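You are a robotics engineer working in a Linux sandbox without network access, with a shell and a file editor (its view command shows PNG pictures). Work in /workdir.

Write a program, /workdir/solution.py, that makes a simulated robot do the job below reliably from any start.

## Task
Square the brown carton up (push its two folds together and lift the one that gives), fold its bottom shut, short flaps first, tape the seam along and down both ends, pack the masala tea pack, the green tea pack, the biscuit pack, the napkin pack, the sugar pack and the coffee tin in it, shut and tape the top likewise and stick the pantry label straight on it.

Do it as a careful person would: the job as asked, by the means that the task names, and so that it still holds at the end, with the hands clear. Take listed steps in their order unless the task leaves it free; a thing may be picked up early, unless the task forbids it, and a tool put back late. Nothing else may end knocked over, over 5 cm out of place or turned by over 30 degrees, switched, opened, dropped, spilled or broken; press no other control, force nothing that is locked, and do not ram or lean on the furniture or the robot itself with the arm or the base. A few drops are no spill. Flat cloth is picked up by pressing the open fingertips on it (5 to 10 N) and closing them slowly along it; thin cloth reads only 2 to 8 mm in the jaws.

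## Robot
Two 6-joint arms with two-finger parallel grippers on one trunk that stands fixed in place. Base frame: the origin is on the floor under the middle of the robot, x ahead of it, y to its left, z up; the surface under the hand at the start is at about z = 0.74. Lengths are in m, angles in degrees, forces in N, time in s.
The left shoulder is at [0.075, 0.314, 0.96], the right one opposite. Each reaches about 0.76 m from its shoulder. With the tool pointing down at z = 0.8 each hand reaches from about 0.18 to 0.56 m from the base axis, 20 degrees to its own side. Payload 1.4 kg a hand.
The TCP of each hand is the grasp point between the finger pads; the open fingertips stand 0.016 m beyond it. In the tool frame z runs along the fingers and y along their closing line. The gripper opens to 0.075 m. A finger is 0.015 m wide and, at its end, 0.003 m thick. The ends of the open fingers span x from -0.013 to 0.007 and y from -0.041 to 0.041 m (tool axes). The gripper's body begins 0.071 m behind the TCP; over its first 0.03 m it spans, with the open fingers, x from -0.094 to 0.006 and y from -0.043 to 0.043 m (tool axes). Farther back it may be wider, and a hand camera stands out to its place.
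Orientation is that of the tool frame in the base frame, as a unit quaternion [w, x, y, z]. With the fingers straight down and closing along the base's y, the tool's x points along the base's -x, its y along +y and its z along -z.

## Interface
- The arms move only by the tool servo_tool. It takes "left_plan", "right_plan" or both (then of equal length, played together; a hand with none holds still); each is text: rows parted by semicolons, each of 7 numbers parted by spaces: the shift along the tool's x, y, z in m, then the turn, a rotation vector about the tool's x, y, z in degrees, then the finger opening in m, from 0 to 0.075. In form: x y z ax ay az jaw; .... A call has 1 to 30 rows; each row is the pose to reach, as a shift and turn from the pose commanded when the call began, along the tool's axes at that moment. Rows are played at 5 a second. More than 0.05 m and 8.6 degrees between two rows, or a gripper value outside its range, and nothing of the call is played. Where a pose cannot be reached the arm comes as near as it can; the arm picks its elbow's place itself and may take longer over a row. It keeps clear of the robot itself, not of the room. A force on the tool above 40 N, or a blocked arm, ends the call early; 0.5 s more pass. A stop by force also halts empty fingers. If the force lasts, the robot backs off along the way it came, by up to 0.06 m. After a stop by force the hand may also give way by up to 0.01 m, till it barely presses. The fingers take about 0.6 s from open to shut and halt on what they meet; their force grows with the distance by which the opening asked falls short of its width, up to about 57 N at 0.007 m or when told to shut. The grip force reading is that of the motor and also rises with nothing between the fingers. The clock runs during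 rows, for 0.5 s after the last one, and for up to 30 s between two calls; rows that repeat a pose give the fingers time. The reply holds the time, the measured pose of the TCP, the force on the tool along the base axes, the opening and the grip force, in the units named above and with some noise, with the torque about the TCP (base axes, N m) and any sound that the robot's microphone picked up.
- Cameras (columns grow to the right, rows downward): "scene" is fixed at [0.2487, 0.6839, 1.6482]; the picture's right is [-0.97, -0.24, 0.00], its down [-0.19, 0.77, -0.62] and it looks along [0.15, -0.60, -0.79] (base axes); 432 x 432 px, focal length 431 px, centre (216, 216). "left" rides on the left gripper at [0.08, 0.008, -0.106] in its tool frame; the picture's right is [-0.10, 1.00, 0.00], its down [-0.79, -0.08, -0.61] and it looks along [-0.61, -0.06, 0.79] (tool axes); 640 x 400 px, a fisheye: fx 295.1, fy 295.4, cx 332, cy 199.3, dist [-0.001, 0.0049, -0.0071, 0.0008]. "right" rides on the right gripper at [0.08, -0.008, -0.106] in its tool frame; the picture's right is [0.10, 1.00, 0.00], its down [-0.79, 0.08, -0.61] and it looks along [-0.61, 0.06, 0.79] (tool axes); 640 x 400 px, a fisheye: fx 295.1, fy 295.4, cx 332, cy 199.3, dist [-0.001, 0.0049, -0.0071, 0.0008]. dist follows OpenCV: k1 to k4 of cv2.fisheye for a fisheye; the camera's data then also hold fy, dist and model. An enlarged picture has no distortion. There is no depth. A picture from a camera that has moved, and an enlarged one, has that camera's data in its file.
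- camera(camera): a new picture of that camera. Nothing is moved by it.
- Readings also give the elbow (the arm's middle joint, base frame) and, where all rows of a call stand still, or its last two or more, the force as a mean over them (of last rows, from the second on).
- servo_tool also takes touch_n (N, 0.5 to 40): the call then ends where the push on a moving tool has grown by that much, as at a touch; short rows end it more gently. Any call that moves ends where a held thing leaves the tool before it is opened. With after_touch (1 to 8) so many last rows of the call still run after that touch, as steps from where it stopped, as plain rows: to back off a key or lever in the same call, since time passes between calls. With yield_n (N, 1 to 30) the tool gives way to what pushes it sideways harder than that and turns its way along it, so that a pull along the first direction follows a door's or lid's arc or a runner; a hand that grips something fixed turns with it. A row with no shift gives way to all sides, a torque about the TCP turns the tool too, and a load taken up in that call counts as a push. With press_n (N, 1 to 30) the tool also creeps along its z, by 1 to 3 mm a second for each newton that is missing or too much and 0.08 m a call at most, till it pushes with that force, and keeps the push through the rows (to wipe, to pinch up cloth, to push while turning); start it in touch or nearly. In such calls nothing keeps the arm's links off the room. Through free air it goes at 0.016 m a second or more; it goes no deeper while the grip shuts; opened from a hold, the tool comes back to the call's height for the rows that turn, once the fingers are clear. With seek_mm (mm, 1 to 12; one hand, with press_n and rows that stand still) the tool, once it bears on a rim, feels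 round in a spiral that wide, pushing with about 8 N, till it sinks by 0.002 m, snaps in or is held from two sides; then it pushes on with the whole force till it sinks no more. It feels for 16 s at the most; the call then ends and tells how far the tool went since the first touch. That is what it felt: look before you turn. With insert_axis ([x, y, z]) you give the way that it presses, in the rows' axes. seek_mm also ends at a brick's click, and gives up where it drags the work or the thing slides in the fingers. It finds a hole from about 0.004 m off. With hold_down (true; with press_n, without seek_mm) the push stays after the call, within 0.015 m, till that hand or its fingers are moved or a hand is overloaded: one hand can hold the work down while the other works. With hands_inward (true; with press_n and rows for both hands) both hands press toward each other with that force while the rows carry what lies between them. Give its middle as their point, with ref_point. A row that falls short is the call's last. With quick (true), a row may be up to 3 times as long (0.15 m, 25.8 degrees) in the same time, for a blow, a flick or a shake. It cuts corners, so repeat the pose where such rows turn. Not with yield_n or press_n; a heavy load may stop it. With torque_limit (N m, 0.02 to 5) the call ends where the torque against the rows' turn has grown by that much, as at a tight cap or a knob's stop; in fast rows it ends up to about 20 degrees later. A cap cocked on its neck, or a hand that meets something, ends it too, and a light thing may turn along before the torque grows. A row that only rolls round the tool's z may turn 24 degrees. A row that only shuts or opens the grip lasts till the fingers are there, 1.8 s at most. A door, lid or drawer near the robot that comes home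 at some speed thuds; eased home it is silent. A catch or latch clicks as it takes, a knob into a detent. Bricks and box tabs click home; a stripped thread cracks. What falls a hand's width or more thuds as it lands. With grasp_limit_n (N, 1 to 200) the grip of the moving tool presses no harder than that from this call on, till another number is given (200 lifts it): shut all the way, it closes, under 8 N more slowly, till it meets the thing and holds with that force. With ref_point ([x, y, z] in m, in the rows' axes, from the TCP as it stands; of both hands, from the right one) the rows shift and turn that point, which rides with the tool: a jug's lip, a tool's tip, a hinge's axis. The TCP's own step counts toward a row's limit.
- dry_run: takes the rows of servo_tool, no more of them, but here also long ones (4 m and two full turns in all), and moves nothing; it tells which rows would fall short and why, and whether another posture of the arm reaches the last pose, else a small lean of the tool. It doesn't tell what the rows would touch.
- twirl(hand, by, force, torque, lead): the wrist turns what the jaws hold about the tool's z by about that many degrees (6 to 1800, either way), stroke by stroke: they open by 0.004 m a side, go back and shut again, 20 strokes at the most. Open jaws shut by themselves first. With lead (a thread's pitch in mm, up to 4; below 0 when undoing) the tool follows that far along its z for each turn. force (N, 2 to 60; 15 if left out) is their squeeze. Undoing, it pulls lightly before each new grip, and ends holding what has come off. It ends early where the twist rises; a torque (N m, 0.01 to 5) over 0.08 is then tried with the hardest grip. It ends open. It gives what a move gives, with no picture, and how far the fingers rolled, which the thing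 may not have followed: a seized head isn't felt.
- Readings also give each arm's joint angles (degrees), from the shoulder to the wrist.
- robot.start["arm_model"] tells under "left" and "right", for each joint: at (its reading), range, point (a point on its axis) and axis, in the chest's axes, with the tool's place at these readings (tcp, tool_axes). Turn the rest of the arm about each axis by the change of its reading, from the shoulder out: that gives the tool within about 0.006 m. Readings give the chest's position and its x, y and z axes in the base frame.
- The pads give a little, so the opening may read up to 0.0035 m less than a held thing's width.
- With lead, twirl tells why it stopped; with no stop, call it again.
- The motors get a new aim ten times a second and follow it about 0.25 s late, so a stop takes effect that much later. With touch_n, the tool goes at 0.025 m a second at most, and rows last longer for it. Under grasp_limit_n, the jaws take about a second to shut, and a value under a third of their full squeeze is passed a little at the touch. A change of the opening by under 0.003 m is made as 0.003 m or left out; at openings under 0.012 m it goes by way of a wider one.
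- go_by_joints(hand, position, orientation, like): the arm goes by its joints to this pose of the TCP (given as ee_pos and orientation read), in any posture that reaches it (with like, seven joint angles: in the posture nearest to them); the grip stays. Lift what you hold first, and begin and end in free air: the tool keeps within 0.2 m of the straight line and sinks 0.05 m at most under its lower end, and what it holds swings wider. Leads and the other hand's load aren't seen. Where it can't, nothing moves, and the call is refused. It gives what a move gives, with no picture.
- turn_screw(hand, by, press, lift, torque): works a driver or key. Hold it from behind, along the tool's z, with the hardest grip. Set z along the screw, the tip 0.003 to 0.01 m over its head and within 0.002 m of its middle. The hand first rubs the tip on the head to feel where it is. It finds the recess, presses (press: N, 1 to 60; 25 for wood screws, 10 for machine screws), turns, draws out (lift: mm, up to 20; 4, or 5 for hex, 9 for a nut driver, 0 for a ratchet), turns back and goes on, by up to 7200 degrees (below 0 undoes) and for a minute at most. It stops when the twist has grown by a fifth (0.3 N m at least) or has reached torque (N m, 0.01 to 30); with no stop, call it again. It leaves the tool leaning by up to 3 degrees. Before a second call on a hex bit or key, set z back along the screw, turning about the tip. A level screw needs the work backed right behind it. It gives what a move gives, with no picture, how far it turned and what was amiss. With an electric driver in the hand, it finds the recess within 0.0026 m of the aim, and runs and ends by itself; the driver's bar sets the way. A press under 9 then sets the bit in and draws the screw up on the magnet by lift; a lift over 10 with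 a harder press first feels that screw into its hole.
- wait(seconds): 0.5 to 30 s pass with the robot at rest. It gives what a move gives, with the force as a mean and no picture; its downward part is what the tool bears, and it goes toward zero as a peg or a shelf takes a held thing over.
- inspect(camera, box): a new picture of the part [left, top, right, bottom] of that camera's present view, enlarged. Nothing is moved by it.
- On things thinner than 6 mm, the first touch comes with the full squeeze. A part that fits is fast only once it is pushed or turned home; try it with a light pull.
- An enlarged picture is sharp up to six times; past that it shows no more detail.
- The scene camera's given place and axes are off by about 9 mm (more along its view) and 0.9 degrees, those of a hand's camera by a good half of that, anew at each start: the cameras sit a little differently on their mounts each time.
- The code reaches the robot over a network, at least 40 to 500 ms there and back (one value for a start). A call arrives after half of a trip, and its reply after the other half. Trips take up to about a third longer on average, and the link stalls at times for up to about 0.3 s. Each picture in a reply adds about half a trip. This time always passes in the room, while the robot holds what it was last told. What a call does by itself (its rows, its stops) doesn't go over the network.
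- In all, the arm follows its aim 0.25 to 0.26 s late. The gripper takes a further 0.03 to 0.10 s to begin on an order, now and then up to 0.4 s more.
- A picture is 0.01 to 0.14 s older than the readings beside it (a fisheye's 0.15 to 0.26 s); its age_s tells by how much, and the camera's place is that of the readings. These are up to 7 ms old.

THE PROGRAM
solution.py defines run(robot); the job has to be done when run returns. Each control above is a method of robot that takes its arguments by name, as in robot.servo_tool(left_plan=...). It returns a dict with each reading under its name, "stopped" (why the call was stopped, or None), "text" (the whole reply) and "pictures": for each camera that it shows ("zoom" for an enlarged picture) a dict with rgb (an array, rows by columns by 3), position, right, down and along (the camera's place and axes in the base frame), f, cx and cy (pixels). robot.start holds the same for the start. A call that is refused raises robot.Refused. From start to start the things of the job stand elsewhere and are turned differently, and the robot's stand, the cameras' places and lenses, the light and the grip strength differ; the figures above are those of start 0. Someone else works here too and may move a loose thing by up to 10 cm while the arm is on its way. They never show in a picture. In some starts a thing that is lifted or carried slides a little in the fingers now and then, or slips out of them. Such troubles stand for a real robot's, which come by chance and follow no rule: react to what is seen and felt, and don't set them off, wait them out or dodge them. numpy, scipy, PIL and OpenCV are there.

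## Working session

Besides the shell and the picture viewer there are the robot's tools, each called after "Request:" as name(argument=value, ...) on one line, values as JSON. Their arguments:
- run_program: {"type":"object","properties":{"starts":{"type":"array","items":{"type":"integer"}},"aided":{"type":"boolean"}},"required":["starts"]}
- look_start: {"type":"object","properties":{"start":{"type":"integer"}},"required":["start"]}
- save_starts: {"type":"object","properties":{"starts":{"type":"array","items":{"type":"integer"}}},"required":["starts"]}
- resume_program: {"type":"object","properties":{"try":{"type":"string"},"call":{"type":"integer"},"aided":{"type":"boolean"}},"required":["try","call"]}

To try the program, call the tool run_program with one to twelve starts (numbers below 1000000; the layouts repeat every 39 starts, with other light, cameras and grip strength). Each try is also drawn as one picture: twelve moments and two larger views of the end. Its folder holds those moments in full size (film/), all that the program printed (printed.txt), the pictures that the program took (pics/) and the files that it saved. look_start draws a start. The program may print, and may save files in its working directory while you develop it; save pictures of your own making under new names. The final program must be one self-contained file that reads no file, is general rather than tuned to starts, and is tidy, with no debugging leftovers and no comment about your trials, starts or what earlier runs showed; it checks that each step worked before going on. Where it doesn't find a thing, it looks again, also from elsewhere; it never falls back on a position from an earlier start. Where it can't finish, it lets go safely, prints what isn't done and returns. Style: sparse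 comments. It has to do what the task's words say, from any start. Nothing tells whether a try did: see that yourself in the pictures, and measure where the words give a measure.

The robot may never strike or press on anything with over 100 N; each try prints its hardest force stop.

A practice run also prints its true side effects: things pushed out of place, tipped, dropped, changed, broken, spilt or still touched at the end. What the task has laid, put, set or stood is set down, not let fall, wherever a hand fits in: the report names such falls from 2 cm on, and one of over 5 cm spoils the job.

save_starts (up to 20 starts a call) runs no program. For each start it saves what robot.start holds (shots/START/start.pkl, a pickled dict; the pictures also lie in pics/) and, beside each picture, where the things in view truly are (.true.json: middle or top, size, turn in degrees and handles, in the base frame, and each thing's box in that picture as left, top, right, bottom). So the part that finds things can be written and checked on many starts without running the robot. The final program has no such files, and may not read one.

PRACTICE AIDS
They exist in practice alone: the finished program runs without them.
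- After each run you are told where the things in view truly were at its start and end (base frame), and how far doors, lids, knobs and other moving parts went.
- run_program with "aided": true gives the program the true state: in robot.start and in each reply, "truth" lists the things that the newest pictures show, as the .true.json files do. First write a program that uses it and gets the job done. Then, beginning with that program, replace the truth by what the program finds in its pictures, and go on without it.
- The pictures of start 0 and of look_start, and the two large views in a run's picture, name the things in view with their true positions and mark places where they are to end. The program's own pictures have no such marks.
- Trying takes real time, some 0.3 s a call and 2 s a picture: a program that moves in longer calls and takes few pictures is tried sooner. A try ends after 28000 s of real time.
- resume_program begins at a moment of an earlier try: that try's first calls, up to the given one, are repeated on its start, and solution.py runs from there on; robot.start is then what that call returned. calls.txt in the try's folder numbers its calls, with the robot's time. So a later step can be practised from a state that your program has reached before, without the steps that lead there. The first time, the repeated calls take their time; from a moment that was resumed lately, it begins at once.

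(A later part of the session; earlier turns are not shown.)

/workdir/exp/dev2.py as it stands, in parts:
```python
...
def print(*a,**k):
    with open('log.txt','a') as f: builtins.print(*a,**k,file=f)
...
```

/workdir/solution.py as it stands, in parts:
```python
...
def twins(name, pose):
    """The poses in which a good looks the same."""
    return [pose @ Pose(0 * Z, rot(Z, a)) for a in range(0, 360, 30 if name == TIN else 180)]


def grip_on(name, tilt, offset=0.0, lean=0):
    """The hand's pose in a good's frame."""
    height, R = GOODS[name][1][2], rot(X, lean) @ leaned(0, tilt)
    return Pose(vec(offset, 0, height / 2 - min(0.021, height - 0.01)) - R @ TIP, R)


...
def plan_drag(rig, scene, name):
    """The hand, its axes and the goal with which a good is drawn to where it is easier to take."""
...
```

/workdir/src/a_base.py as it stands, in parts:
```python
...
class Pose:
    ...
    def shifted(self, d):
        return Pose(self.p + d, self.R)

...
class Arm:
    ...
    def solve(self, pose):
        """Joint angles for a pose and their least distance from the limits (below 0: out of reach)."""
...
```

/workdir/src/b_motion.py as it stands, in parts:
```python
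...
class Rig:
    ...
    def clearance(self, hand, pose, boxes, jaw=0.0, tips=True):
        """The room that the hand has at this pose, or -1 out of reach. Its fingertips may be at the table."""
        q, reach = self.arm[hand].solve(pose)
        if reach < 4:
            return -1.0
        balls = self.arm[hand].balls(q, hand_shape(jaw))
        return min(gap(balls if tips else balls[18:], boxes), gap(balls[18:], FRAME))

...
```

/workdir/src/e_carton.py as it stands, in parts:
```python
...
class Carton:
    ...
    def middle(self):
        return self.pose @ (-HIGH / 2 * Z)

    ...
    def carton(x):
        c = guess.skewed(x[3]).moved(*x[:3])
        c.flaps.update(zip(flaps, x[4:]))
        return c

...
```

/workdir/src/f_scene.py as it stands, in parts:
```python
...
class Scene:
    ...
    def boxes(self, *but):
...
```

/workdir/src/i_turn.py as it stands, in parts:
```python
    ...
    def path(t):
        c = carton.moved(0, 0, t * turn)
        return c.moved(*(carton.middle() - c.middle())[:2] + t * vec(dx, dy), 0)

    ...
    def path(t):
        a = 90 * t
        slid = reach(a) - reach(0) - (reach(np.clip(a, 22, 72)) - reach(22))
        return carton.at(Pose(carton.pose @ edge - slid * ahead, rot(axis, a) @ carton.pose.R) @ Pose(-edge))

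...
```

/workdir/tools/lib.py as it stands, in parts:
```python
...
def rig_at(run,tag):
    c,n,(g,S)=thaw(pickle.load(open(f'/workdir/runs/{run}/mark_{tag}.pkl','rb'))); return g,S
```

Request:
run_program(starts=[92,97,98,105,106,110,112,115], aided=true)

```text
start 92: the program ran to its end; ended at 108 s after 60 calls; force stops 0; side effects: none; picture: runs/106_start92/film.png
truly, at the start (base frame, m): brown carton middle [0.431, -0.153, 0.742], turned -90.0 degrees; masala tea pack middle [0.431, 0.099, 0.76], turned -131.0 degrees; brown carton inside top [0.387, -0.153, 0.828], turned -90.0 degrees; green tea pack middle [0.251, 0.258, 0.76], turned -149.0 degrees; biscuit pack middle [0.354, 0.212, 0.755], turned 80.0 degrees; napkin pack middle [0.561, 0.27, 0.753], turned 152.0 degrees; sugar pack middle [0.61, 0.129, 0.757], turned 112.0 degrees; coffee tin middle [0.458, 0.271, 0.76], turned 141.0 degrees; pantry label middle [0.653, -0.341, 0.815], turned -76.0 degrees; brown carton front bottom flap middle [0.337, -0.153, 0.742], turned to 0.0 degrees (shut 90.0, open 0.0); brown carton left bottom flap middle [0.341, -0.112, 0.749], turned to 0.0 degrees (shut 90.0, open 0.0); brown carton back bottom flap middle [0.336, -0.322, 0.752], turned to 0.0 degrees (shut 90.0, open 0.0); brown carton left wall middle [0.431, -0.113, 0.749], turned to 2.0 degrees (shut 90.0, open 0.0); brown carton back wall middle [0.43, -0.323, 0.752], turned to 178.0 degrees (shut 90.0, open 0.0); brown carton right bottom flap middle [0.34, -0.363, 0.745], turned to -0.0 degrees (shut 90.0, open 0.0); brown carton right wall middle [0.43, -0.363, 0.745], turned to 2.0 degrees (shut 90.0, open 0.0)
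truly, at the end (base frame, m): brown carton middle [0.431, -0.153, 0.742], turned -90.0 degrees; masala tea pack middle [0.431, 0.099, 0.76], turned -131.0 degrees; brown carton inside top [0.387, -0.153, 0.828], turned -90.0 degrees; green tea pack middle [0.251, 0.258, 0.76], turned -149.0 degrees; biscuit pack middle [0.354, 0.212, 0.755], turned 80.0 degrees; napkin pack middle [0.561, 0.27, 0.753], turned 152.0 degrees; sugar pack middle [0.61, 0.129, 0.757], turned 112.0 degrees; coffee tin middle [0.458, 0.271, 0.76], turned 141.0 degrees; pantry label middle [0.653, -0.341, 0.815], turned -76.0 degrees; brown carton right bottom flap middle [0.34, -0.363, 0.745], turned to -0.0 degrees (shut 90.0, open 0.0); brown carton back bottom flap middle [0.336, -0.322, 0.752], turned to 0.0 degrees (shut 90.0, open 0.0); brown carton right wall middle [0.43, -0.363, 0.745], turned to 2.0 degrees (shut 90.0, open 0.0); brown carton back wall middle [0.43, -0.323, 0.752], turned to 178.0 degrees (shut 90.0, open 0.0); red tape gun middle [0.475, -0.553, 0.769], turned -3.0 degrees; fuse carrier middle [0.293, 0.7, 0.765], turned 180.0 degrees; brown carton right top flap middle [0.52, -0.364, 0.745], turned to -0.0 degrees (shut 90.0, open 0.0)
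truly, parts that move: brown carton front bottom flap turns from 90 (shut) to 0 (open) degrees: 0 at the start, 0 to 0 on the way, 0 at the end; brown carton left bottom flap turns from 90 (shut) to 0 (open) degrees: 0 at the start, 0 to 0 on the way, 0 at the end; brown carton back bottom flap turns from 90 (shut) to 0 (open) degrees: 0 at the start, 0 to 0 on the way, 0 at the end; brown carton left wall turns from 90 (shut) to 0 (open) degrees: 2 at the start, 2 to 2 on the way, 2 at the end; brown carton back wall turns from 90 (shut) to 0 (open) degrees: 178 at the start, 178 to 178 on the way, 178 at the end; brown carton right bottom flap turns from 90 (shut) to 0 (open) degrees: -0 at the start, -0 to -0 on the way, -0 at the end; brown carton right wall turns from 90 (shut) to 0 (open) degrees: 2 at the start, 2 to 2 on the way, 2 at the end; brown carton right top flap turns from 90 (shut) to 0 (open) degrees: -0 at the start, -0 to -0 on the way, -0 at the end
FAILED stock Failed('the napkin pack was not found')

start 97: the program ran to its end; ended at 1183 s after 556 calls; force stops 0; side effects: none; picture: runs/106_start97/film.png
truly, at the start (base frame, m): brown carton middle [0.369, -0.124, 0.742], turned -88.0 degrees; masala tea pack middle [0.332, 0.241, 0.76], turned -105.0 degrees; brown carton inside top [0.325, -0.126, 0.828], turned -88.0 degrees; green tea pack middle [0.205, 0.211, 0.76], turned -16.0 degrees; biscuit pack middle [0.291, 0.079, 0.755], turned 152.0 degrees; napkin pack middle [0.551, 0.063, 0.753], turned -97.0 degrees; sugar pack middle [0.462, 0.149, 0.757], turned 17.0 degrees; coffee tin middle [0.442, 0.229, 0.76], turned 106.0 degrees; pantry label middle [0.709, -0.295, 0.815], turned -112.0 degrees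; brown carton left wall middle [0.368, -0.084, 0.749], turned to 2.0 degrees (shut 90.0, open 0.0); brown carton back wall middle [0.376, -0.294, 0.752], turned to 178.0 degrees (shut 90.0, open 0.0); brown carton front bottom flap middle [0.276, -0.128, 0.742], turned to 0.0 degrees (shut 90.0, open 0.0); brown carton left bottom flap middle [0.278, -0.087, 0.749], turned to 0.0 degrees (shut 90.0, open 0.0); brown carton back bottom flap middle [0.282, -0.297, 0.752], turned to 0.0 degrees (shut 90.0, open 0.0); brown carton front top flap middle [0.463, -0.121, 0.742], turned to 0.0 degrees (shut 90.0, open 0.0); brown carton left top flap middle [0.458, -0.081, 0.749], turned to 0.0 degrees (shut 90.0, open 0.0)
truly, at the end (base frame, m): brown carton middle [0.25, 0.015, 0.792], turned 86.0 degrees; masala tea pack middle [0.394, -0.064, 0.767], turned -94.0 degrees; brown carton inside top [0.337, 0.009, 0.748], turned 86.0 degrees; green tea pack middle [0.205, 0.211, 0.76], turned -16.0 degrees; biscuit pack middle [0.272, 0.306, 0.755], turned -119.0 degrees; napkin pack middle [0.529, 0.29, 0.753], turned 31.0 degrees; sugar pack middle [0.514, 0.183, 0.757], turned 61.0 degrees; coffee tin middle [0.442, 0.229, 0.76], turned 106.0 degrees; pantry label middle [0.709, -0.295, 0.815], turned -112.0 degrees; brown carton right top flap middle [0.346, 0.138, 0.882], turned to 0.0 degrees (shut 90.0, open 0.0); brown carton front top flap middle [0.251, 0.015, 0.886], turned to 1.1 degrees (shut 90.0, open 0.0); brown carton left top flap middle [0.328, -0.114, 0.882], turned to 0.8 degrees (shut 90.0, open 0.0); brown carton right wall middle [0.346, 0.138, 0.792], turned to 87.9 degrees (shut 90.0, open 0.0); brown carton back top flap middle [0.424, 0.008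, 0.886], turned to -0.7 degrees (shut 90.0, open 0.0); brown carton left wall middle [0.328, -0.115, 0.792], turned to 87.9 degrees (shut 90.0, open 0.0); brown carton right bottom flap middle [0.345, 0.095, 0.746], turned to 89.9 degrees (shut 90.0, open 0.0)
truly, parts that move: brown carton left wall turns from 90 (shut) to 0 (open) degrees: 2 at the start, 2 to 135 on the way, 87.9 at the end; brown carton back wall turns from 90 (shut) to 0 (open) degrees: 178 at the start, 45 to 178 on the way, 92.1 at the end; brown carton front bottom flap turns from 90 (shut) to 0 (open) degrees: 0 at the start, 0 to 90.3 on the way, 90.2 at the end; brown carton left bottom flap turns from 90 (shut) to 0 (open) degrees: 0 at the start, 0 to 148.4 on the way, 89.9 at the end; brown carton back bottom flap turns from 90 (shut) to 0 (open) degrees: 0 at the start, -15 to 90.3 on the way, 90 at the end; brown carton front top flap turns from 90 (shut) to 0 (open) degrees: 0 at the start, -0.6 to 1.8 on the way, 1.1 at the end; brown carton left top flap turns from 90 (shut) to 0 (open) degrees: 0 at the start, 0 to 3.8 on the way, 0.8 at the end; brown carton back top flap turns from 90 (shut) to 0 (open) degrees: 0 at the start, -10.2 to 2.6 on the way, -0.7 at the end
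FAILED packed Failed('the green tea pack is out of reach')

start 98: the program ran to its end; ended at 2842 s after 1182 calls; force stops 0; side effects: none; picture: runs/106_start98/film.png
truly, at the start (base frame, m): masala tea pack middle [0.329, 0.113, 0.76], turned -34.0 degrees; brown carton inside top [0.477, -0.09, 0.828], turned -94.0 degrees; green tea pack middle [0.304, 0.284, 0.76], turned -165.0 degrees; biscuit pack middle [0.434, 0.139, 0.755], turned 107.0 degrees; napkin pack middle [0.422, 0.307, 0.753], turned -117.0 degrees; sugar pack middle [0.611, 0.28, 0.757], turned 7.0 degrees; coffee tin middle [0.57, 0.14, 0.76], turned 84.0 degrees; pantry label middle [0.77, -0.244, 0.815], turned -93.0 degrees; brown carton front bottom flap middle [0.428, -0.087, 0.742], turned to 0.0 degrees (shut 90.0, open 0.0); brown carton left bottom flap middle [0.435, -0.047, 0.749], turned to 0.0 degrees (shut 90.0, open 0.0); brown carton back bottom flap middle [0.415, -0.256, 0.752], turned to 0.0 degrees (shut 90.0, open 0.0); brown carton left wall middle [0.524, -0.053, 0.749], turned to 2.0 degrees (shut 90.0, open 0.0); brown carton right bottom flap middle [0.416, -0.296, 0.745], turned to -0.0 degrees (shut 90.0, open 0.0); brown carton back wall middle [0.509, -0.263, 0.752], turned to 178.0 degrees (shut 90.0, open 0.0); brown carton right wall middle [0.506, -0.303, 0.745], turned to 2.0 degrees (shut 90.0, open 0.0); brown carton left top flap middle [0.614, -0.06, 0.749], turned to 0.0 degrees (shut 90.0, open 0.0)
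truly, at the end (base frame, m): brown carton middle [0.449, -0.027, 0.792], turned -87.0 degrees; pantry label middle [0.405, -0.041, 0.845], turned 3.0 degrees; red tape gun middle [0.547, -0.483, 0.769], turned -11.0 degrees; brown carton right wall middle [0.37, -0.159, 0.792], turned to 89.7 degrees (shut 90.0, open 0.0); fuse carrier middle [0.343, 0.75, 0.765], turned 180.0 degrees; brown carton right top flap middle [0.367, -0.116, 0.839], turned to 89.9 degrees (shut 90.0, open 0.0); parts board middle [0.343, 0.75, 0.757], turned -90.0 degrees; brown carton left wall middle [0.355, 0.094, 0.792], turned to 89.7 degrees (shut 90.0, open 0.0); cover plate middle [0.503, 0.745, 0.753], turned -90.0 degrees; brown carton right bottom flap middle [0.367, -0.116, 0.745], turned to 89.7 degrees (shut 90.0, open 0.0); brown carton left top flap middle [0.357, 0.051, 0.839], turned to 89.9 degrees (shut 90.0, open 0.0)
truly, parts that move: brown carton front bottom flap turns from 90 (shut) to 0 (open) degrees: 0 at the start, -1.7 to 90.4 on the way, 90 at the end; brown carton left bottom flap turns from 90 (shut) to 0 (open) degrees: 0 at the start, 0 to 150.1 on the way, 89.7 at the end; brown carton back bottom flap turns from 90 (shut) to 0 (open) degrees: 0 at the start, -13.1 to 90.4 on the way, 90 at the end; brown carton left wall turns from 90 (shut) to 0 (open) degrees: 2 at the start, 2 to 105.3 on the way, 89.7 at the end; brown carton right bottom flap turns from 90 (shut) to 0 (open) degrees: -0 at the start, -0 to 147.7 on the way, 89.7 at the end; brown carton back wall turns from 90 (shut) to 0 (open) degrees: 178 at the start, 45 to 178 on the way, 90.3 at the end; brown carton right wall turns from 90 (shut) to 0 (open) degrees: 2 at the start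, 2 to 135 on the way, 89.7 at the end; brown carton left top flap turns from 90 (shut) to 0 (open) degrees: 0 at the start, 0 to 124 on the way, 89.9 at the end
ok end

start 105: the program ran to its end; ended at 2934 s after 1253 calls; force stops 0; side effects: st masala on the floor; st masala was dropped, not set down; picture: runs/106_start105/film.png
truly, at the start (base frame, m): brown carton middle [0.476, -0.153, 0.742], turned -94.0 degrees; masala tea pack middle [0.284, 0.033, 0.76], turned -26.0 degrees; brown carton inside top [0.431, -0.15, 0.828], turned -94.0 degrees; green tea pack middle [0.392, 0.208, 0.76], turned -29.0 degrees; biscuit pack middle [0.456, 0.101, 0.755], turned -44.0 degrees; napkin pack middle [0.248, 0.184, 0.753], turned 71.0 degrees; sugar pack middle [0.604, 0.049, 0.757], turned 107.0 degrees; coffee tin middle [0.509, 0.277, 0.76], turned -135.0 degrees; pantry label middle [0.739, -0.308, 0.815], turned -92.0 degrees; brown carton left bottom flap middle [0.389, -0.107, 0.749], turned to 0.0 degrees (shut 90.0, open 0.0); brown carton front bottom flap middle [0.382, -0.147, 0.742], turned to 0.0 degrees (shut 90.0, open 0.0); brown carton left wall middle [0.479, -0.113, 0.749], turned to 2.0 degrees (shut 90.0, open 0.0); brown carton back bottom flap middle [0.371, -0.316, 0.752], turned to 0.0 degrees (shut 90.0, open 0.0); brown carton right bottom flap middle [0.372, -0.357, 0.745], turned to -0.0 degrees (shut 90.0, open 0.0); brown carton back wall middle [0.464, -0.323, 0.752], turned to 178.0 degrees (shut 90.0, open 0.0); brown carton left top flap middle [0.568, -0.119, 0.749], turned to 0.0 degrees (shut 90.0, open 0.0)
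truly, at the end (base frame, m): brown carton middle [0.445, -0.015, 0.792], turned -82.0 degrees; masala tea pack middle [0.1, 0.398, 0.023], turned 94.0 degrees; pantry label middle [0.401, -0.033, 0.845], turned 7.0 degrees; red tape gun middle [0.504, -0.583, 0.769], turned -1.0 degrees; brown carton right wall middle [0.376, -0.153, 0.792], turned to 89.9 degrees (shut 90.0, open 0.0); cover plate middle [0.453, 0.695, 0.753], turned -90.0 degrees; brown carton right top flap middle [0.37, -0.11, 0.839], turned to 90.0 degrees (shut 90.0, open 0.0); brown carton left wall middle [0.342, 0.099, 0.792], turned to 89.9 degrees (shut 90.0, open 0.0); brown carton right bottom flap middle [0.37, -0.11, 0.745], turned to 89.7 degrees (shut 90.0, open 0.0); brown carton left top flap middle [0.348, 0.056, 0.839], turned to 90.0 degrees (shut 90.0, open 0.0)
truly, parts that move: brown carton left bottom flap turns from 90 (shut) to 0 (open) degrees: 0 at the start, 0 to 149.5 on the way, 89.7 at the end; brown carton front bottom flap turns from 90 (shut) to 0 (open) degrees: 0 at the start, -2.4 to 90.3 on the way, 90 at the end; brown carton left wall turns from 90 (shut) to 0 (open) degrees: 2 at the start, 2 to 105.8 on the way, 89.9 at the end; brown carton back bottom flap turns from 90 (shut) to 0 (open) degrees: 0 at the start, -12.1 to 90.3 on the way, 90 at the end; brown carton right bottom flap turns from 90 (shut) to 0 (open) degrees: -0 at the start, -0 to 148.7 on the way, 89.7 at the end; brown carton back wall turns from 90 (shut) to 0 (open) degrees: 178 at the start, 45 to 178 on the way, 90.1 at the end; brown carton left top flap turns from 90 (shut) to 0 (open) degrees: 0 at the start, 0 to 124.3 on the way, 90 at the end; brown carton right wall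 turns from 90 (shut) to 0 (open) degrees: 2 at the start, 2 to 135 on the way, 89.9 at the end
ok end

start 106: the program ran to its end; ended at 2233 s after 1061 calls; force stops 0; side effects: none; picture: runs/106_start106/film.png
truly, at the start (base frame, m): brown carton middle [0.459, -0.084, 0.742], turned -99.0 degrees; masala tea pack middle [0.351, 0.195, 0.76], turned -179.0 degrees; brown carton inside top [0.415, -0.077, 0.828], turned -99.0 degrees; green tea pack middle [0.386, 0.36, 0.76], turned 93.0 degrees; biscuit pack middle [0.296, 0.331, 0.755], turned 33.0 degrees; napkin pack middle [0.55, 0.241, 0.753], turned 97.0 degrees; sugar pack middle [0.601, 0.13, 0.757], turned 179.0 degrees; coffee tin middle [0.326, 0.107, 0.76], turned 50.0 degrees; pantry label middle [0.677, -0.263, 0.815], turned -124.0 degrees; brown carton front bottom flap middle [0.366, -0.069, 0.742], turned to 0.0 degrees (shut 90.0, open 0.0); brown carton left bottom flap middle [0.376, -0.03, 0.749], turned to 0.0 degrees (shut 90.0, open 0.0); brown carton back bottom flap middle [0.34, -0.237, 0.752], turned to 0.0 degrees (shut 90.0, open 0.0); brown carton left wall middle [0.465, -0.045, 0.749], turned to 2.0 degrees (shut 90.0, open 0.0); brown carton back wall middle [0.432, -0.252, 0.752], turned to 178.0 degrees (shut 90.0, open 0.0); brown carton front top flap middle [0.552, -0.099, 0.742], turned to 0.0 degrees (shut 90.0, open 0.0); brown carton left top flap middle [0.554, -0.059, 0.749], turned to 0.0 degrees (shut 90.0, open 0.0)
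truly, at the end (base frame, m): brown carton middle [0.451, -0.028, 0.792], turned -86.0 degrees; pantry label middle [0.319, -0.048, 0.845], turned 4.0 degrees; red tape gun middle [0.547, -0.527, 0.769], turned 16.0 degrees; brown carton right wall middle [0.373, -0.16, 0.792], turned to 89.8 degrees (shut 90.0, open 0.0); brown carton right top flap middle [0.37, -0.117, 0.839], turned to 89.8 degrees (shut 90.0, open 0.0); brown carton left wall middle [0.357, 0.093, 0.792], turned to 89.8 degrees (shut 90.0, open 0.0); brown carton left top flap middle [0.359, 0.05, 0.839], turned to 89.8 degrees (shut 90.0, open 0.0); brown carton right bottom flap middle [0.37, -0.117, 0.745], turned to 89.7 degrees (shut 90.0, open 0.0)
truly, parts that move: brown carton front bottom flap turns from 90 (shut) to 0 (open) degrees: 0 at the start, -1.5 to 90.3 on the way, 90 at the end; brown carton left bottom flap turns from 90 (shut) to 0 (open) degrees: 0 at the start, 0 to 150.4 on the way, 89.7 at the end; brown carton back bottom flap turns from 90 (shut) to 0 (open) degrees: 0 at the start, -14.3 to 90.3 on the way, 90 at the end; brown carton left wall turns from 90 (shut) to 0 (open) degrees: 2 at the start, 2 to 135 on the way, 89.8 at the end; brown carton back wall turns from 90 (shut) to 0 (open) degrees: 178 at the start, 45 to 178 on the way, 90.2 at the end; brown carton front top flap turns from 90 (shut) to 0 (open) degrees: 0 at the start, 0 to 90.3 on the way, 90.1 at the end; brown carton left top flap turns from 90 (shut) to 0 (open) degrees: 0 at the start, 0 to 120.4 on the way, 89.8 at the end; brown carton back top flap turns from 90 (shut) to 0 (open) degrees: 0 at the start, -10.3 to 90.3 on the way, 90 at the end
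ok end

start 110: the program ran to its end; ended at 1720 s after 705 calls; force stops 0; side effects: none; picture: runs/106_start110/film.png
truly, at the start (base frame, m): brown carton middle [0.426, -0.127, 0.742], turned -69.0 degrees; masala tea pack middle [0.44, 0.113, 0.76], turned -137.0 degrees; brown carton inside top [0.384, -0.143, 0.828], turned -69.0 degrees; green tea pack middle [0.648, 0.138, 0.76], turned -138.0 degrees; biscuit pack middle [0.628, 0.017, 0.755], turned -176.0 degrees; napkin pack middle [0.315, 0.148, 0.753], turned -45.0 degrees; sugar pack middle [0.538, 0.135, 0.757], turned 82.0 degrees; coffee tin middle [0.414, 0.211, 0.76], turned 128.0 degrees; pantry label middle [0.693, -0.435, 0.815], turned -113.0 degrees; brown carton front bottom flap middle [0.338, -0.161, 0.742], turned to 0.0 degrees (shut 90.0, open 0.0); brown carton left bottom flap middle [0.327, -0.122, 0.749], turned to 0.0 degrees (shut 90.0, open 0.0); brown carton left wall middle [0.411, -0.089, 0.749], turned to 2.0 degrees (shut 90.0, open 0.0); brown carton back bottom flap middle [0.4, -0.319, 0.752], turned to 0.0 degrees (shut 90.0, open 0.0); brown carton back wall middle [0.487, -0.285, 0.752], turned to 178.0 degrees (shut 90.0, open 0.0); brown carton left top flap middle [0.495, -0.057, 0.749], turned to 0.0 degrees (shut 90.0, open 0.0); brown carton front top flap middle [0.513, -0.093, 0.742], turned to 0.0 degrees (shut 90.0, open 0.0)
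truly, at the end (base frame, m): brown carton middle [0.587, 0.176, 0.792], turned 80.0 degrees; masala tea pack middle [0.484, 0.252, 0.76], turned 124.0 degrees; napkin pack middle [0.312, 0.229, 0.753], turned 59.0 degrees; sugar pack middle [0.823, 0.271, 0.757], turned 8.0 degrees; coffee tin middle [0.414, 0.211, 0.76], turned 128.0 degrees; pantry label middle [0.693, -0.435, 0.815], turned -113.0 degrees; brown carton front top flap middle [0.577, 0.178, 0.885], turned to -12.6 degrees (shut 90.0, open 0.0); brown carton left top flap middle [0.649, 0.037, 0.884], turned to 0.8 degrees (shut 90.0, open 0.0); brown carton left wall middle [0.65, 0.036, 0.794], turned to 89.7 degrees (shut 90.0, open 0.0); brown carton left bottom flap middle [0.658, 0.078, 0.747], turned to 89.7 degrees (shut 90.0, open 0.0); brown carton right top flap middle [0.694, 0.286, 0.884], turned to 0.0 degrees (shut 90.0, open 0.0); brown carton front bottom flap middle [0.63, 0.168, 0.742], turned to 89.7 degrees (shut 90.0, open 0.0); brown carton back top flap middle [0.756, 0.146, 0.889], turned to 1.0 degrees (shut 90.0, open 0.0); brown carton right wall middle [0.695, 0.286, 0.794], turned to 89.7 degrees (shut 90.0, open 0.0); brown carton right bottom flap middle [0.688, 0.243, 0.747], turned to 89.7 degrees (shut 90.0, open 0.0); brown carton back wall middle [0.758, 0.146, 0.795], turned to 90.3 degrees (shut 90.0, open 0.0)
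truly, parts that move: brown carton front bottom flap turns from 90 (shut) to 0 (open) degrees: 0 at the start, 0 to 90.3 on the way, 89.7 at the end; brown carton left bottom flap turns from 90 (shut) to 0 (open) degrees: 0 at the start, 0 to 148.9 on the way, 89.7 at the end; brown carton left wall turns from 90 (shut) to 0 (open) degrees: 2 at the start, 2 to 135 on the way, 89.7 at the end; brown carton back bottom flap turns from 90 (shut) to 0 (open) degrees: 0 at the start, -14 to 90.3 on the way, 90 at the end; brown carton back wall turns from 90 (shut) to 0 (open) degrees: 178 at the start, 45 to 178 on the way, 90.3 at the end; brown carton left top flap turns from 90 (shut) to 0 (open) degrees: 0 at the start, 0 to 2.5 on the way, 0.8 at the end; brown carton front top flap turns from 90 (shut) to 0 (open) degrees: 0 at the start, -33 to 12.1 on the way, -12.6 at the end; brown carton back top flap turns from 90 (shut) to 0 (open) degrees: 0 at the start, -10.1 to 3.1 on the way, 1 at the end
FAILED upright Failed('the carton could not be stood up')

start 112: the program ran to its end; ended at 2603 s after 1064 calls; force stops 0; side effects: none; picture: runs/106_start112/film.png
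truly, at the start (base frame, m): brown carton middle [0.493, -0.151, 0.742], turned -77.0 degrees; masala tea pack middle [0.323, 0.064, 0.76], turned 155.0 degrees; brown carton inside top [0.45, -0.161, 0.828], turned -77.0 degrees; green tea pack middle [0.595, 0.175, 0.76], turned -13.0 degrees; biscuit pack middle [0.337, 0.172, 0.755], turned 161.0 degrees; napkin pack middle [0.477, 0.273, 0.753], turned 4.0 degrees; sugar pack middle [0.462, 0.132, 0.757], turned 15.0 degrees; coffee tin middle [0.476, 0.049, 0.76], turned 2.0 degrees; pantry label middle [0.752, -0.338, 0.815], turned -116.0 degrees; brown carton left bottom flap middle [0.397, -0.132, 0.749], turned to 0.0 degrees (shut 90.0, open 0.0); brown carton front bottom flap middle [0.402, -0.172, 0.742], turned to 0.0 degrees (shut 90.0, open 0.0); brown carton left wall middle [0.485, -0.112, 0.749], turned to 2.0 degrees (shut 90.0, open 0.0); brown carton back bottom flap middle [0.439, -0.338, 0.752], turned to 0.0 degrees (shut 90.0, open 0.0); brown carton left top flap middle [0.572, -0.092, 0.749], turned to 0.0 degrees (shut 90.0, open 0.0); brown carton right bottom flap middle [0.452, -0.376, 0.745], turned to -0.0 degrees (shut 90.0, open 0.0); brown carton front top flap middle [0.585, -0.131, 0.742], turned to 0.0 degrees (shut 90.0, open 0.0)
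truly, at the end (base frame, m): brown carton middle [0.469, -0.031, 0.792], turned -87.0 degrees; biscuit pack middle [0.376, 0.044, 0.762], turned -86.0 degrees; pantry label middle [0.425, -0.037, 0.845], turned 4.0 degrees; red tape gun middle [0.524, -0.587, 0.769], turned 9.0 degrees; brown carton right wall middle [0.389, -0.162, 0.792], turned to 90.1 degrees (shut 90.0, open 0.0); brown carton right top flap middle [0.387, -0.119, 0.839], turned to 89.9 degrees (shut 90.0, open 0.0); cover plate middle [0.503, 0.695, 0.753], turned -90.0 degrees; brown carton left wall middle [0.375, 0.091, 0.792], turned to 90.1 degrees (shut 90.0, open 0.0); brown carton right bottom flap middle [0.387, -0.119, 0.745], turned to 89.7 degrees (shut 90.0, open 0.0); brown carton left top flap middle [0.377, 0.048, 0.839], turned to 89.9 degrees (shut 90.0, open 0.0)
truly, parts that move: brown carton left bottom flap turns from 90 (shut) to 0 (open) degrees: 0 at the start, 0 to 148.9 on the way, 89.7 at the end; brown carton front bottom flap turns from 90 (shut) to 0 (open) degrees: 0 at the start, 0 to 90.3 on the way, 90 at the end; brown carton left wall turns from 90 (shut) to 0 (open) degrees: 2 at the start, 2 to 135 on the way, 90.1 at the end; brown carton back bottom flap turns from 90 (shut) to 0 (open) degrees: 0 at the start, -13.3 to 90.3 on the way, 90 at the end; brown carton left top flap turns from 90 (shut) to 0 (open) degrees: 0 at the start, 0 to 121 on the way, 89.9 at the end; brown carton right bottom flap turns from 90 (shut) to 0 (open) degrees: -0 at the start, -0 to 149 on the way, 89.7 at the end; brown carton front top flap turns from 90 (shut) to 0 (open) degrees: 0 at the start, -0.3 to 90.3 on the way, 90.2 at the end; brown carton back wall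 turns from 90 (shut) to 0 (open) degrees: 178 at the start, 45 to 178 on the way, 89.9 at the end
ok end

start 115: the program ran to its end; ended at 1118 s after 489 calls; force stops 0; side effects: none; picture: runs/106_start115/film.png
truly, at the start (base frame, m): masala tea pack middle [0.426, 0.248, 0.76], turned 149.0 degrees; brown carton inside top [0.297, -0.052, 0.828], turned -77.0 degrees; green tea pack middle [0.309, 0.199, 0.76], turned 138.0 degrees; biscuit pack middle [0.611, -0.076, 0.755], turned -81.0 degrees; napkin pack middle [0.572, 0.25, 0.753], turned -104.0 degrees; sugar pack middle [0.617, -0.283, 0.757], turned 69.0 degrees; coffee tin middle [0.619, 0.072, 0.76], turned -146.0 degrees; pantry label middle [0.76, -0.376, 0.815], turned -80.0 degrees; brown carton back bottom flap middle [0.289, -0.229, 0.752], turned to 0.0 degrees (shut 90.0, open 0.0); brown carton back wall middle [0.38, -0.207, 0.752], turned to 178.0 degrees (shut 90.0, open 0.0); brown carton right bottom flap middle [0.302, -0.267, 0.745], turned to -0.0 degrees (shut 90.0, open 0.0); brown carton front bottom flap middle [0.249, -0.064, 0.742], turned to 0.0 degrees (shut 90.0, open 0.0); brown carton left bottom flap middle [0.244, -0.024, 0.749], turned to 0.0 degrees (shut 90.0, open 0.0); brown carton left wall middle [0.331, -0.003, 0.749], turned to 2.0 degrees (shut 90.0, open 0.0); brown carton back top flap middle [0.471, -0.185, 0.752], turned to 0.0 degrees (shut 90.0, open 0.0); brown carton front top flap middle [0.432, -0.02, 0.742], turned to 0.0 degrees (shut 90.0, open 0.0)
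truly, at the end (base frame, m): brown carton middle [0.242, -0.017, 0.876], turned -89.0 degrees; masala tea pack middle [0.426, 0.248, 0.76], turned 149.0 degrees; green tea pack middle [0.305, 0.236, 0.76], turned 179.0 degrees; biscuit pack middle [0.496, 0.165, 0.755], turned 1.0 degrees; napkin pack middle [0.572, 0.25, 0.753], turned -104.0 degrees; sugar pack middle [0.313, 0.292, 0.757], turned 1.0 degrees; coffee tin middle [0.619, 0.072, 0.76], turned -146.0 degrees; pantry label middle [0.76, -0.376, 0.815], turned -80.0 degrees; brown carton right bottom flap middle [0.331, -0.143, 0.966], turned to 5.2 degrees (shut 90.0, open 0.0); brown carton front bottom flap middle [0.242, -0.017, 0.97], turned to 0.1 degrees (shut 90.0, open 0.0); brown carton left bottom flap middle [0.326, 0.076, 0.953], turned to 45.9 degrees (shut 90.0, open 0.0); brown carton right wall middle [0.331, -0.147, 0.876], turned to 87.3 degrees (shut 90.0, open 0.0); brown carton left wall middle [0.327, 0.107, 0.876], turned to 87.3 degrees (shut 90.0, open 0.0); brown carton back bottom flap middle [0.416, -0.023, 0.97], turned to 0.2 degrees (shut 90.0, open 0.0); brown carton right top flap middle [0.331, -0.147, 0.787], turned to 0.0 degrees (shut 90.0, open 0.0); brown carton back wall middle [0.416, -0.023, 0.876], turned to 92.7 degrees (shut 90.0, open 0.0)
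truly, parts that move: brown carton back bottom flap turns from 90 (shut) to 0 (open) degrees: 0 at the start, -14.3 to 2.4 on the way, 0.2 at the end; brown carton back wall turns from 90 (shut) to 0 (open) degrees: 178 at the start, 45 to 178 on the way, 92.7 at the end; brown carton right bottom flap turns from 90 (shut) to 0 (open) degrees: -0 at the start, -0 to 17.1 on the way, 5.2 at the end; brown carton front bottom flap turns from 90 (shut) to 0 (open) degrees: 0 at the start, -0.4 to 0.1 on the way, 0.1 at the end; brown carton left bottom flap turns from 90 (shut) to 0 (open) degrees: 0 at the start, 0 to 85.5 on the way, 45.9 at the end; brown carton left wall turns from 90 (shut) to 0 (open) degrees: 2 at the start, 2 to 135 on the way, 87.3 at the end; brown carton back top flap turns from 90 (shut) to 0 (open) degrees: 0 at the start, -0.8 to 0 on the way, -0.6 at the end; brown carton front top flap turns from 90 (shut) to 0 (open) degrees: 0 at the start, 0 to 14.8 on the way, 1.2 at the end
FAILED flaps Failed('the far flap could not be creased')
```

```bash
cd /workdir
f() { sed -E 's/M \[[^]]*\] rv \[[^]]*\] th [0-9]+//; s/w0.0 //g' | cut -c1-${1:-170}; }; echo == 115; awk '/stands call/{f=1} f{print}' runs/106_start115/log.txt | head -36 | f 190
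```

```text
== 115
[stands call 277 t=556 real 374]
fold left -6 [0.3399, 0.1097, 0.926] x[-0.02, 1.0, 0.09] z[0.33, 0.09, -0.94] 43
stop 2 [0.3589, -0.1596, 0.9179] x[-0.1, 0.82, 0.56] z[0.32, 0.56, -0.77]
  left 2.2 -0.004 l F[-1, 5, 2] r F[-1, -1, -1]  lb=44 
t583 c290 see_carton q0.93 at [0.352, -0.017, 0.876] yaw 4.0 err [5, -3, 0] 0.6 skew 1.1/-0.0 [0, 0, 23, 17] lb=20 
  press 54 [(1.7, 1), (1.7, 2)] l F[-2, 4, 2] r F[2, -6, 3]  lb=64 rb=15 
  press 66 [(1.7, -1), (1.7, 0)] l F[-2, 4, 2] r F[1, -5, 5]  lb=76 rb=15 
  press 78 [(1.7, -4), (1.7, -3)] l F[1, 2, 5] r F[0, -4, 4]  lb=86 rb=17 
  held {'left': ('left', 145), 'right': ('right', 145)} lag [-32, -25] l F[0, 0, 0] r F[0, 1, 0]  lb=46 rb=6 
  rest l F[0, -1, -1] r F[-2, 1, -4]  lb=46 rb=6 
t639 c304 see_carton q0.80 at [0.355, 0.075, 0.876] yaw 2.3 err [9, -2, 0] -1.1 skew 0.0/-3.5 [0, 0, 87, 87] lb=46 rb=6 
[bshort call 305 t=641 real 423]
t661 c315 see_carton q0.84 at [0.355, -0.026, 0.876] yaw -1.2 err [4, -3, 0] -1.9 skew 0.0/0.7 [0, 0, 87, 87] lb=46 rb=6 
fold far -11 [0.4416, -0.0282, 0.926] x[-0.44, -0.88, -0.17] z[0.62, -0.17, -0.77] 42
stop 2 [0.2508, -0.0155, 0.9143] x[0.5, 0.87, -0.0] z[0.66, -0.38, -0.64]
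  far 2.2 0.040 l F[-9, -3, 1] r F[12, 2, 12]  bb=2 ft=14 lb=46 rb=6 
  far 3.2 0.039 l F[-10, 0, 1] r F[15, 2, 13]  bb=2 ft=14 lb=46 rb=6 
  far 4.2 0.038 l F[-11, 3, 0] r F[13, 1, 16]  bb=2 ft=14 lb=46 rb=6 
  far 5.2 0.037 l F[-13, 2, 2] r F[14, 0, 16]  bb=2 ft=14 lb=46 rb=6 
t708 c333 see_carton q0.84 at [0.353, -0.029, 0.876] yaw -0.3 err [7, -6, 0] -1.1 skew 0.0/0.4 [0, 4, 87, 87] lb=46 rb=6 
fold far -11 [0.4396, -0.029, 0.926] x[-0.26, -0.97, -0.0] z[0.62, -0.17, -0.77] 42
stop 1 [0.2486, -0.0193, 0.9143] x[0.5, 0.87, -0.0] z[0.66, -0.38, -0.64]
  far 2.2 0.044 l F[-10, -1, 3] r F[13, 2, 11]  bb=2 ft=11 lb=46 
  far 3.2 0.042 l F[-11, -2, 1] r F[12, -1, 12]  bb=2 ft=12 lb=46 
  far 4.2 0.040 l F[-12, 0, 3] r F[14, -1, 14]  bb=2 ft=15 lb=46 
  far 5.2 0.039 l F[-14, 5, 2] r F[14, -3, 15]  bb=2 ft=15 lb=46 
t758 c351 see_carton q0.85 at [0.355, -0.028, 0.876] yaw -0.5 err [8, -5, 0] -0.9 skew 0.0/-0.1 [-1, 5, 87, 87] lb=46 rb=5 
fold far -11 [0.4417, -0.0286, 0.926] x[-0.26, -0.97, -0.0] z[0.62, -0.17, -0.77] 42
stop 0 [0.2508, -0.0184, 0.9143] x[0.5, 0.87, -0.0] z[0.66, -0.38, -0.64]
  far 2.2 0.043 l F[-10, 1, 1] r F[12, 2, 11]  bb=2 ft=11 lb=46 
  far 3.2 0.041 l F[-11, 3, 5] r F[12, 2, 13]  bb=2 ft=13 lb=46 
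  far 4.2 0.039 l F[-15, 2, 3] r F[15, -3, 12]  bb=2 ft=14 lb=46 
  far 5.2 0.037 l F[-15, 2, 3] r F[17, 0, 17]  bb=2 ft=15 lb=46 
t805 c369 see_carton q0.84 at [0.354, -0.031, 0.876] yaw 0.5 err [7, -8, 0] -0.1 skew 0.0/-0.6 [2, 4, 87, 87] lb=46 rb=5 
Trying again to fold the long bottom flaps: the far flap could not be creased.
t818 c375 see_carton q0.83 at [0.352, -0.021, 0.876] yaw -1.3 err [5, 2, -1] -1.9 skew 0.0/-0.6 [2, 4, 87, 87] lb=46 rb=5 
```

```bash
cd /workdir && f() { sed -E 's/w0.0 //g' | cut -c1-${1:-170}; }; echo == 110; awk '/strip2 call/{f=1} f{print}' runs/106_start110/log.txt | head -24 | f 175; echo == 105; grep -n -E "mas|Trying|STOP" runs/106_start105/log.txt | head -14 | f 190; echo == 97; grep -E "gre|Trying" runs/106_start97/log.txt | head -8 | f 200
```

```text
== 110
[strip2 call 530 t=1209 real 843]
tips left -5 (-48, 0, 0) [0.0, 0.0, 0.0] x[-0.93, -0.1, 0.34] z[-0.19, -0.67, -0.72]
t1235 c539 see_carton q0.82 at [0.486, -0.029, 0.827] yaw 5.4 err [-10, -4, -2] -0.5 skew 0.0/0.1 [0, 0, 0, 0] rb=90 
[side call 540 t=1238 real 861]
  pinched l F[1, -1, 2] w0.0031 M [0.508, -0.025, 0.839] rv [-23, -1, -172] th 90 bb=90 bt=-10 
  hang l F[-6, 5, -2] w0.003 M [0.347, 0.006, 0.809] rv [-119, -4, -128] th 90 bb=90 bt=-2 
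  down l F[-1, -1, 1] w0.003 M [0.347, 0.006, 0.797] rv [-122, -4, -126] th 90 bb=90 
t1274 c552 see_carton q0.92 at [0.383, 0.008, 0.827] yaw 5.5 err [37, 2, 35] 0.4 skew 0.0/-0.1 [0, 0, 0, 0] lb=90 
  pinched l F[0, 0, 0] w0.0008 M [0.435, 0.014, 0.791] rv [-124, -7, -124] th 90 fb=90 
t1299 c562 see_carton q0.91 at [0.476, 0.021, 0.827] yaw 8.1 err [41, 7, 35] 1.4 skew 0.0/-0.1 [0, 0, 0, 0] fb=90 lb=90 
  pinched l F[-1, 0, 1] M [0.529, 0.013, 0.792] rv [-115, -23, -115] th 90 fb=90 rb=90 
t1325 c572 see_carton q0.86 at [0.566, 0.031, 0.827] yaw 23.4 err [40, 20, 35] 0.7 skew 0.0/-0.1 [0, 0, 0, 0] fb=90 lb=90 
  pinched l F[-1, 1, 2] M [0.585, 0.033, 0.8] rv [-116, -33, -104] th 90 fb=90 ft=11 
t1350 c582 see_carton q0.85 at [0.619, 0.062, 0.827] yaw 32.0 err [37, 30, 35] 0.3 skew 0.0/-0.1 [0, 0, 0, 0] fb=90 
  pinched l F[0, -2, 3] M [0.612, 0.081, 0.806] rv [-118, -36, -100] th 90 fb=90 ft=12 lb=90 
t1378 c592 see_carton q0.87 at [0.65, 0.11, 0.827] yaw 28.0 err [42, 29, 35] -4.8 skew 0.0/-0.1 [0, 0, 0, 0] fb=90 ft=2 rb=90 
Trying again to stand it on its bottom: the carton could not be stood up.
t1396 c598 see_carton q0.89 at [0.644, 0.105, 0.827] yaw 31.7 err [36, 25, 35] -1.0 skew 0.0/-0.1 [0, 0, 0, 0] fb=90 ft=2 
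  pinched l F[-3, 0, 2] M [0.641, 0.117, 0.814] rv [-133, -24, -100] th 90 fb=90 ft=10 lb=90 
t1429 c609 see_carton q0.90 at [0.661, 0.134, 0.827] yaw 21.7 err [39, 22, 35] 1.3 skew 0.0/-0.2 [0, 0, 0, 0] fb=90 ft=2 rb=90 
  pinched l F[-2, 1, 1] M [0.682, 0.139, 0.814] rv [-144, -2, -107] th 90 fb=90 lb=90 
t1455 c619 see_carton q0.91 at [0.704, 0.143, 0.827] yaw 1.8 err [41, 5, 35] 0.1 skew 0.0/0.2 [0, 0, 0, 0] fb=90 lb=90 
  pinched l F[-3, 0, 3] M [0.701, 0.139, 0.827] rv [-155, 0, -90] th 90 fb=90 
t1483 c629 see_carton q0.87 at [0.71, 0.143, 0.827] yaw 1.8 err [42, 3, 34] 2.7 skew 0.0/0.2 [0, 0, 0, 0] fb=90 lb=90 
== 105
1:label [-5, -9] -1.9 | gun [0, -5] -1.5 | sheet [6, -8] -0.6 | mas [8, -2] -0.8 | gre [9, -5] -2.4 | bis [6, -5] -1.9 | cof [8, -6] -0.0 | sug [3, -8] -0.8 | nap [8, -5] 2.0
3:label [-5, -9] -1.9 | gun [0, -5] -1.5 | sheet [6, -8] -0.6 | mas [8, -2] -0.8 | gre [9, -5] -2.4 | bis [6, -5] -1.9 | cof [8, -6] -0.0 | sug [3, -8] -0.8 | nap [8, -5] 2.0
8:t236 c130 see_good mas True err [5, -2] -0.8 
9:t246 c135 pick mas left (0, 0.0, 0) True w 0.0451 inhand [0, 1, 14] believed [-4, 0, 13] 
10:t256 c140 put mas True [0.29, 0.28, 0.76] err [7, -2] -1.0 
19:label [-5, -9] -1.9 | gun [0, -5] -1.5 | sheet [1, -9] 0.2 | mas [7, -2] -1.0 | gre [6, -4] -1.0 | bis [5, -5] 0.0 | cof [8, -6] -0.0 | sug [3, -8] -0.8 | nap [6, 1] -1.0
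108:t1303 c550 see_good mas True err [9, -3] -1.1 
109:t1312 c554 pick mas left (0, 0.0, 0) True w 0.0451 inhand [5, 4, 15] believed [-3, 0, 14] 
110:t1321 c559 put mas True [0.29, 0.28, 0.76] err [10, -4] -1.0 
111:t1323 c561 see_good mas True err [10, -3] -1.3 
112:t1332 c565 pick mas left (30, -0.021, 0) True w 0.0451 inhand [-20, 11, 24] believed [-22, 0, 25] 
113:STOP c566 ['w', 'stow', 'travel'] stopped in row 8 (left hand): the held thing left the tool; the commanded pose is now the measured one [[25, -9, 130, 41, 114, 59]]
114:t1371 c584 stow mas False mas in[-66, 197] h14 yaw88 tilt90 
116:t1387 c591 see_good mas True err [24, -17] -26.5 
== 97
label [-15, -14] -1.0 | gun [-18, -6] -0.4 | sheet [-9, -10] -0.8 | mas [-1, -6] -3.7 | gre [-3, -3] 0.1 | bis [-5, -8] -1.1 | cof [-3, -10] 0.0 | sug [-2, -10] -0.9 | nap [-7, -16] -2.4
label [-15, -14] -1.0 | gun [-18, -6] -0.4 | sheet [-9, -10] -0.8 | mas [-1, -6] -3.7 | gre [-3, -3] 0.1 | bis [-5, -8] -1.1 | cof [-3, -10] 0.0 | sug [-2, -10] -0.9 | nap [-7, -16] -2.4
label [-15, -14] -1.0 | gun [-18, -6] -0.4 | sheet [-10, -7] 0.7 | mas [-1, -6] -3.7 | gre [-3, -3] 0.1 | bis [-2, -6] -1.0 | cof [-3, -10] 0.0 | sug [-4, -13] -1.0 | nap [1, -10] -1.0
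Trying again to pack the goods: the green tea pack is out of reach.
Trying again to pack the goods: the green tea pack is out of reach.
[('attempt', 'return step(rig, scene)'), ('pack', 'pack_good(rig, scene, name)'), ('pack_good', "raise Failed(f'the {name} is out of reach')")] Failed('the green tea pack is out of reach')
```

```bash
cd /workdir && sed -n '115,128p' runs/106_start105/log.txt | sed -E 's/M \[[^]]*\] rv \[[^]]*\] th [0-9]+//; s/w0.0 //g' | cut -c1-150; awk '$1>=565 && $1<=567 || $1>=590 && $1<=600' runs/106_start105/trace.txt | cut -c1-75; cat > /tmp/t.py <<'EOF'
import sys,time; sys.path.insert(0,'/workdir/tools')
from lib import *
g,S=rig_at('106_start97','upright'); n='green tea pack'; b=S.boxes(n)
print(S.goods[n],S.low,S.high,S.carton.middle())
for tilt in (0,10,-10,20,-20,30,-30,40):
    o=[]
    for tw in twins(n,S.goods[n]):
        at=tw@grip_on(n,tilt); q,r=g.arm['left'].solve(at); o.append((round(r),round(1000*min(g.clearance('left',at.shifted(u*Z),b,.062) for u in (0,.06)))))
    print(tilt,o,end='; ')
print(plan_drag(g,S,n))
EOF
python3 /tmp/t.py
```

```text
t1378 c588 see_carton q0.85 at [0.33, 0.005, 0.792] yaw -5.8 err [7, -3, 1] -2.1 skew 0.0/-0.1 [0, 0, 0, 0] lb=90 
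t1387 c591 see_good mas True err [24, -17] -26.5 
t1395 c595 pick mas left (20, 0.0, -12) True w 0.0396 inhand [16, -1, -20] believed [-3, 0, 15] 
t1405 c600 put mas True [0.3, 0.22, 0.76] err [7, -24] 89.0 
t1406 c602 see_good mas True err [11, -25] -83.4 
t1416 c606 pick mas left (30, -0.021, 0) True w 0.0392 inhand [-9, -9, -7] believed [-21, 0, 25] 
  low [ 0.002 -0.001  0.002] l F[0, 0, 0] w0.0392  bb=90 fb=90 lb=90 
  set [-0.    -0.009 -0.002] in[22, -59] h25 yaw-85 tilt85 l F[-1, 2, 1] w0.0392  bb=90 fb=90 lb=90 
t1439 c617 stow mas True mas in[27, -59] h22 yaw73 tilt90 
  BLOCKED 0.42 [ 0.007 -0.009  0.018] l F[1, 4, 8] w0.0392  bb=90 fb=90 lb=90 rb=90 
  BLOCKED 0.42 [ 0.005 -0.01   0.018] l F[1, 2, 6] w0.0392 r F[-1, 2, 0] w0.0747  bb=90 fb=90 lb=90 rb=90 
  BLOCKED 0.42 [ 0.003 -0.012  0.018] l F[-2, 3, 10] w0.0392  bb=90 fb=90 lb=90 rb=90 
t1466 c640 see_carton q0.85 at [0.328, 0.012, 0.792] yaw -5.0 err [8, 1, 1] -1.2 skew 0.0/-0.1 [0, 0, 0, 0] fb=90 lb=90 
  low [ 0.001 -0.     0.001] l F[-2, 2, 2]  bb=90 fb=90 lb=90 rb=90 
565 t1332 pack_good>pick l[272,255,827]F[-1,-1,-2]w45 M [0.323, 0.009, 0.79
566 t1338 stow>travel l[321,213,910]F[2,-2,1]w17 M [0.323, 0.009, 0.793] rv
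567 t1340 stow>let_go l[321,212,910]F[-1,1,0]w75 M [0.323, 0.009, 0.793] rv
590 t1387 pick>travel l[291,212,835]F[-1,0,1]w75 M [0.323, 0.009, 0.793] rv
592 t1388 restage>pick l[296,202,808]F[-3,1,2]w63 M [0.323, 0.008, 0.793] r
593 t1390 restage>pick l[297,202,775]F[-1,0,1]w63 M [0.323, 0.008, 0.793] r
594 t1394 restage>pick l[296,202,772]F[1,0,0]w40 M [0.323, 0.008, 0.793] rv
595 t1395 restage>pick l[293,201,830]F[0,0,-2]w40 M [0.323, 0.008, 0.793] r
596 t1398 put>travel l[297,229,833]F[3,1,0]w40 M [0.323, 0.008, 0.793] rv [
597 t1400 restage>put l[301,228,790]F[0,1,0]w40 M [0.323, 0.008, 0.793] rv 
598 t1401 restage>put l[300,228,772]F[-1,1,1]w40 M [0.323, 0.008, 0.793] rv
599 t1403 put>let_go l[300,228,771]F[0,0,0]w62 M [0.323, 0.008, 0.793] rv [
600 t1405 restage>put l[299,228,832]F[0,-1,-2]w62 M [0.323, 0.008, 0.793] r
[0.2022, 0.2077, 0.76] x[0.96, -0.27, 0.0] z[0.0, 0.0, 1.0] [ 0.19  -0.581] [0.761 0.385] [0.337 0.005 0.792]
0 [(26, -28), (-37, -1000)]; 10 [(17, -45), (-42, -1000)]; -10 [(36, -15), (-31, -1000)]; 20 [(7, -40), (-46, -1000)]; -20 [(45, -19), (-22, -1000)]; 30 [(-2, -1000), (-49, -1000)]; -30 [(36, -25), (-16, -1000)]; 40 [(-11, -1000), (-51, -1000)]; None
```

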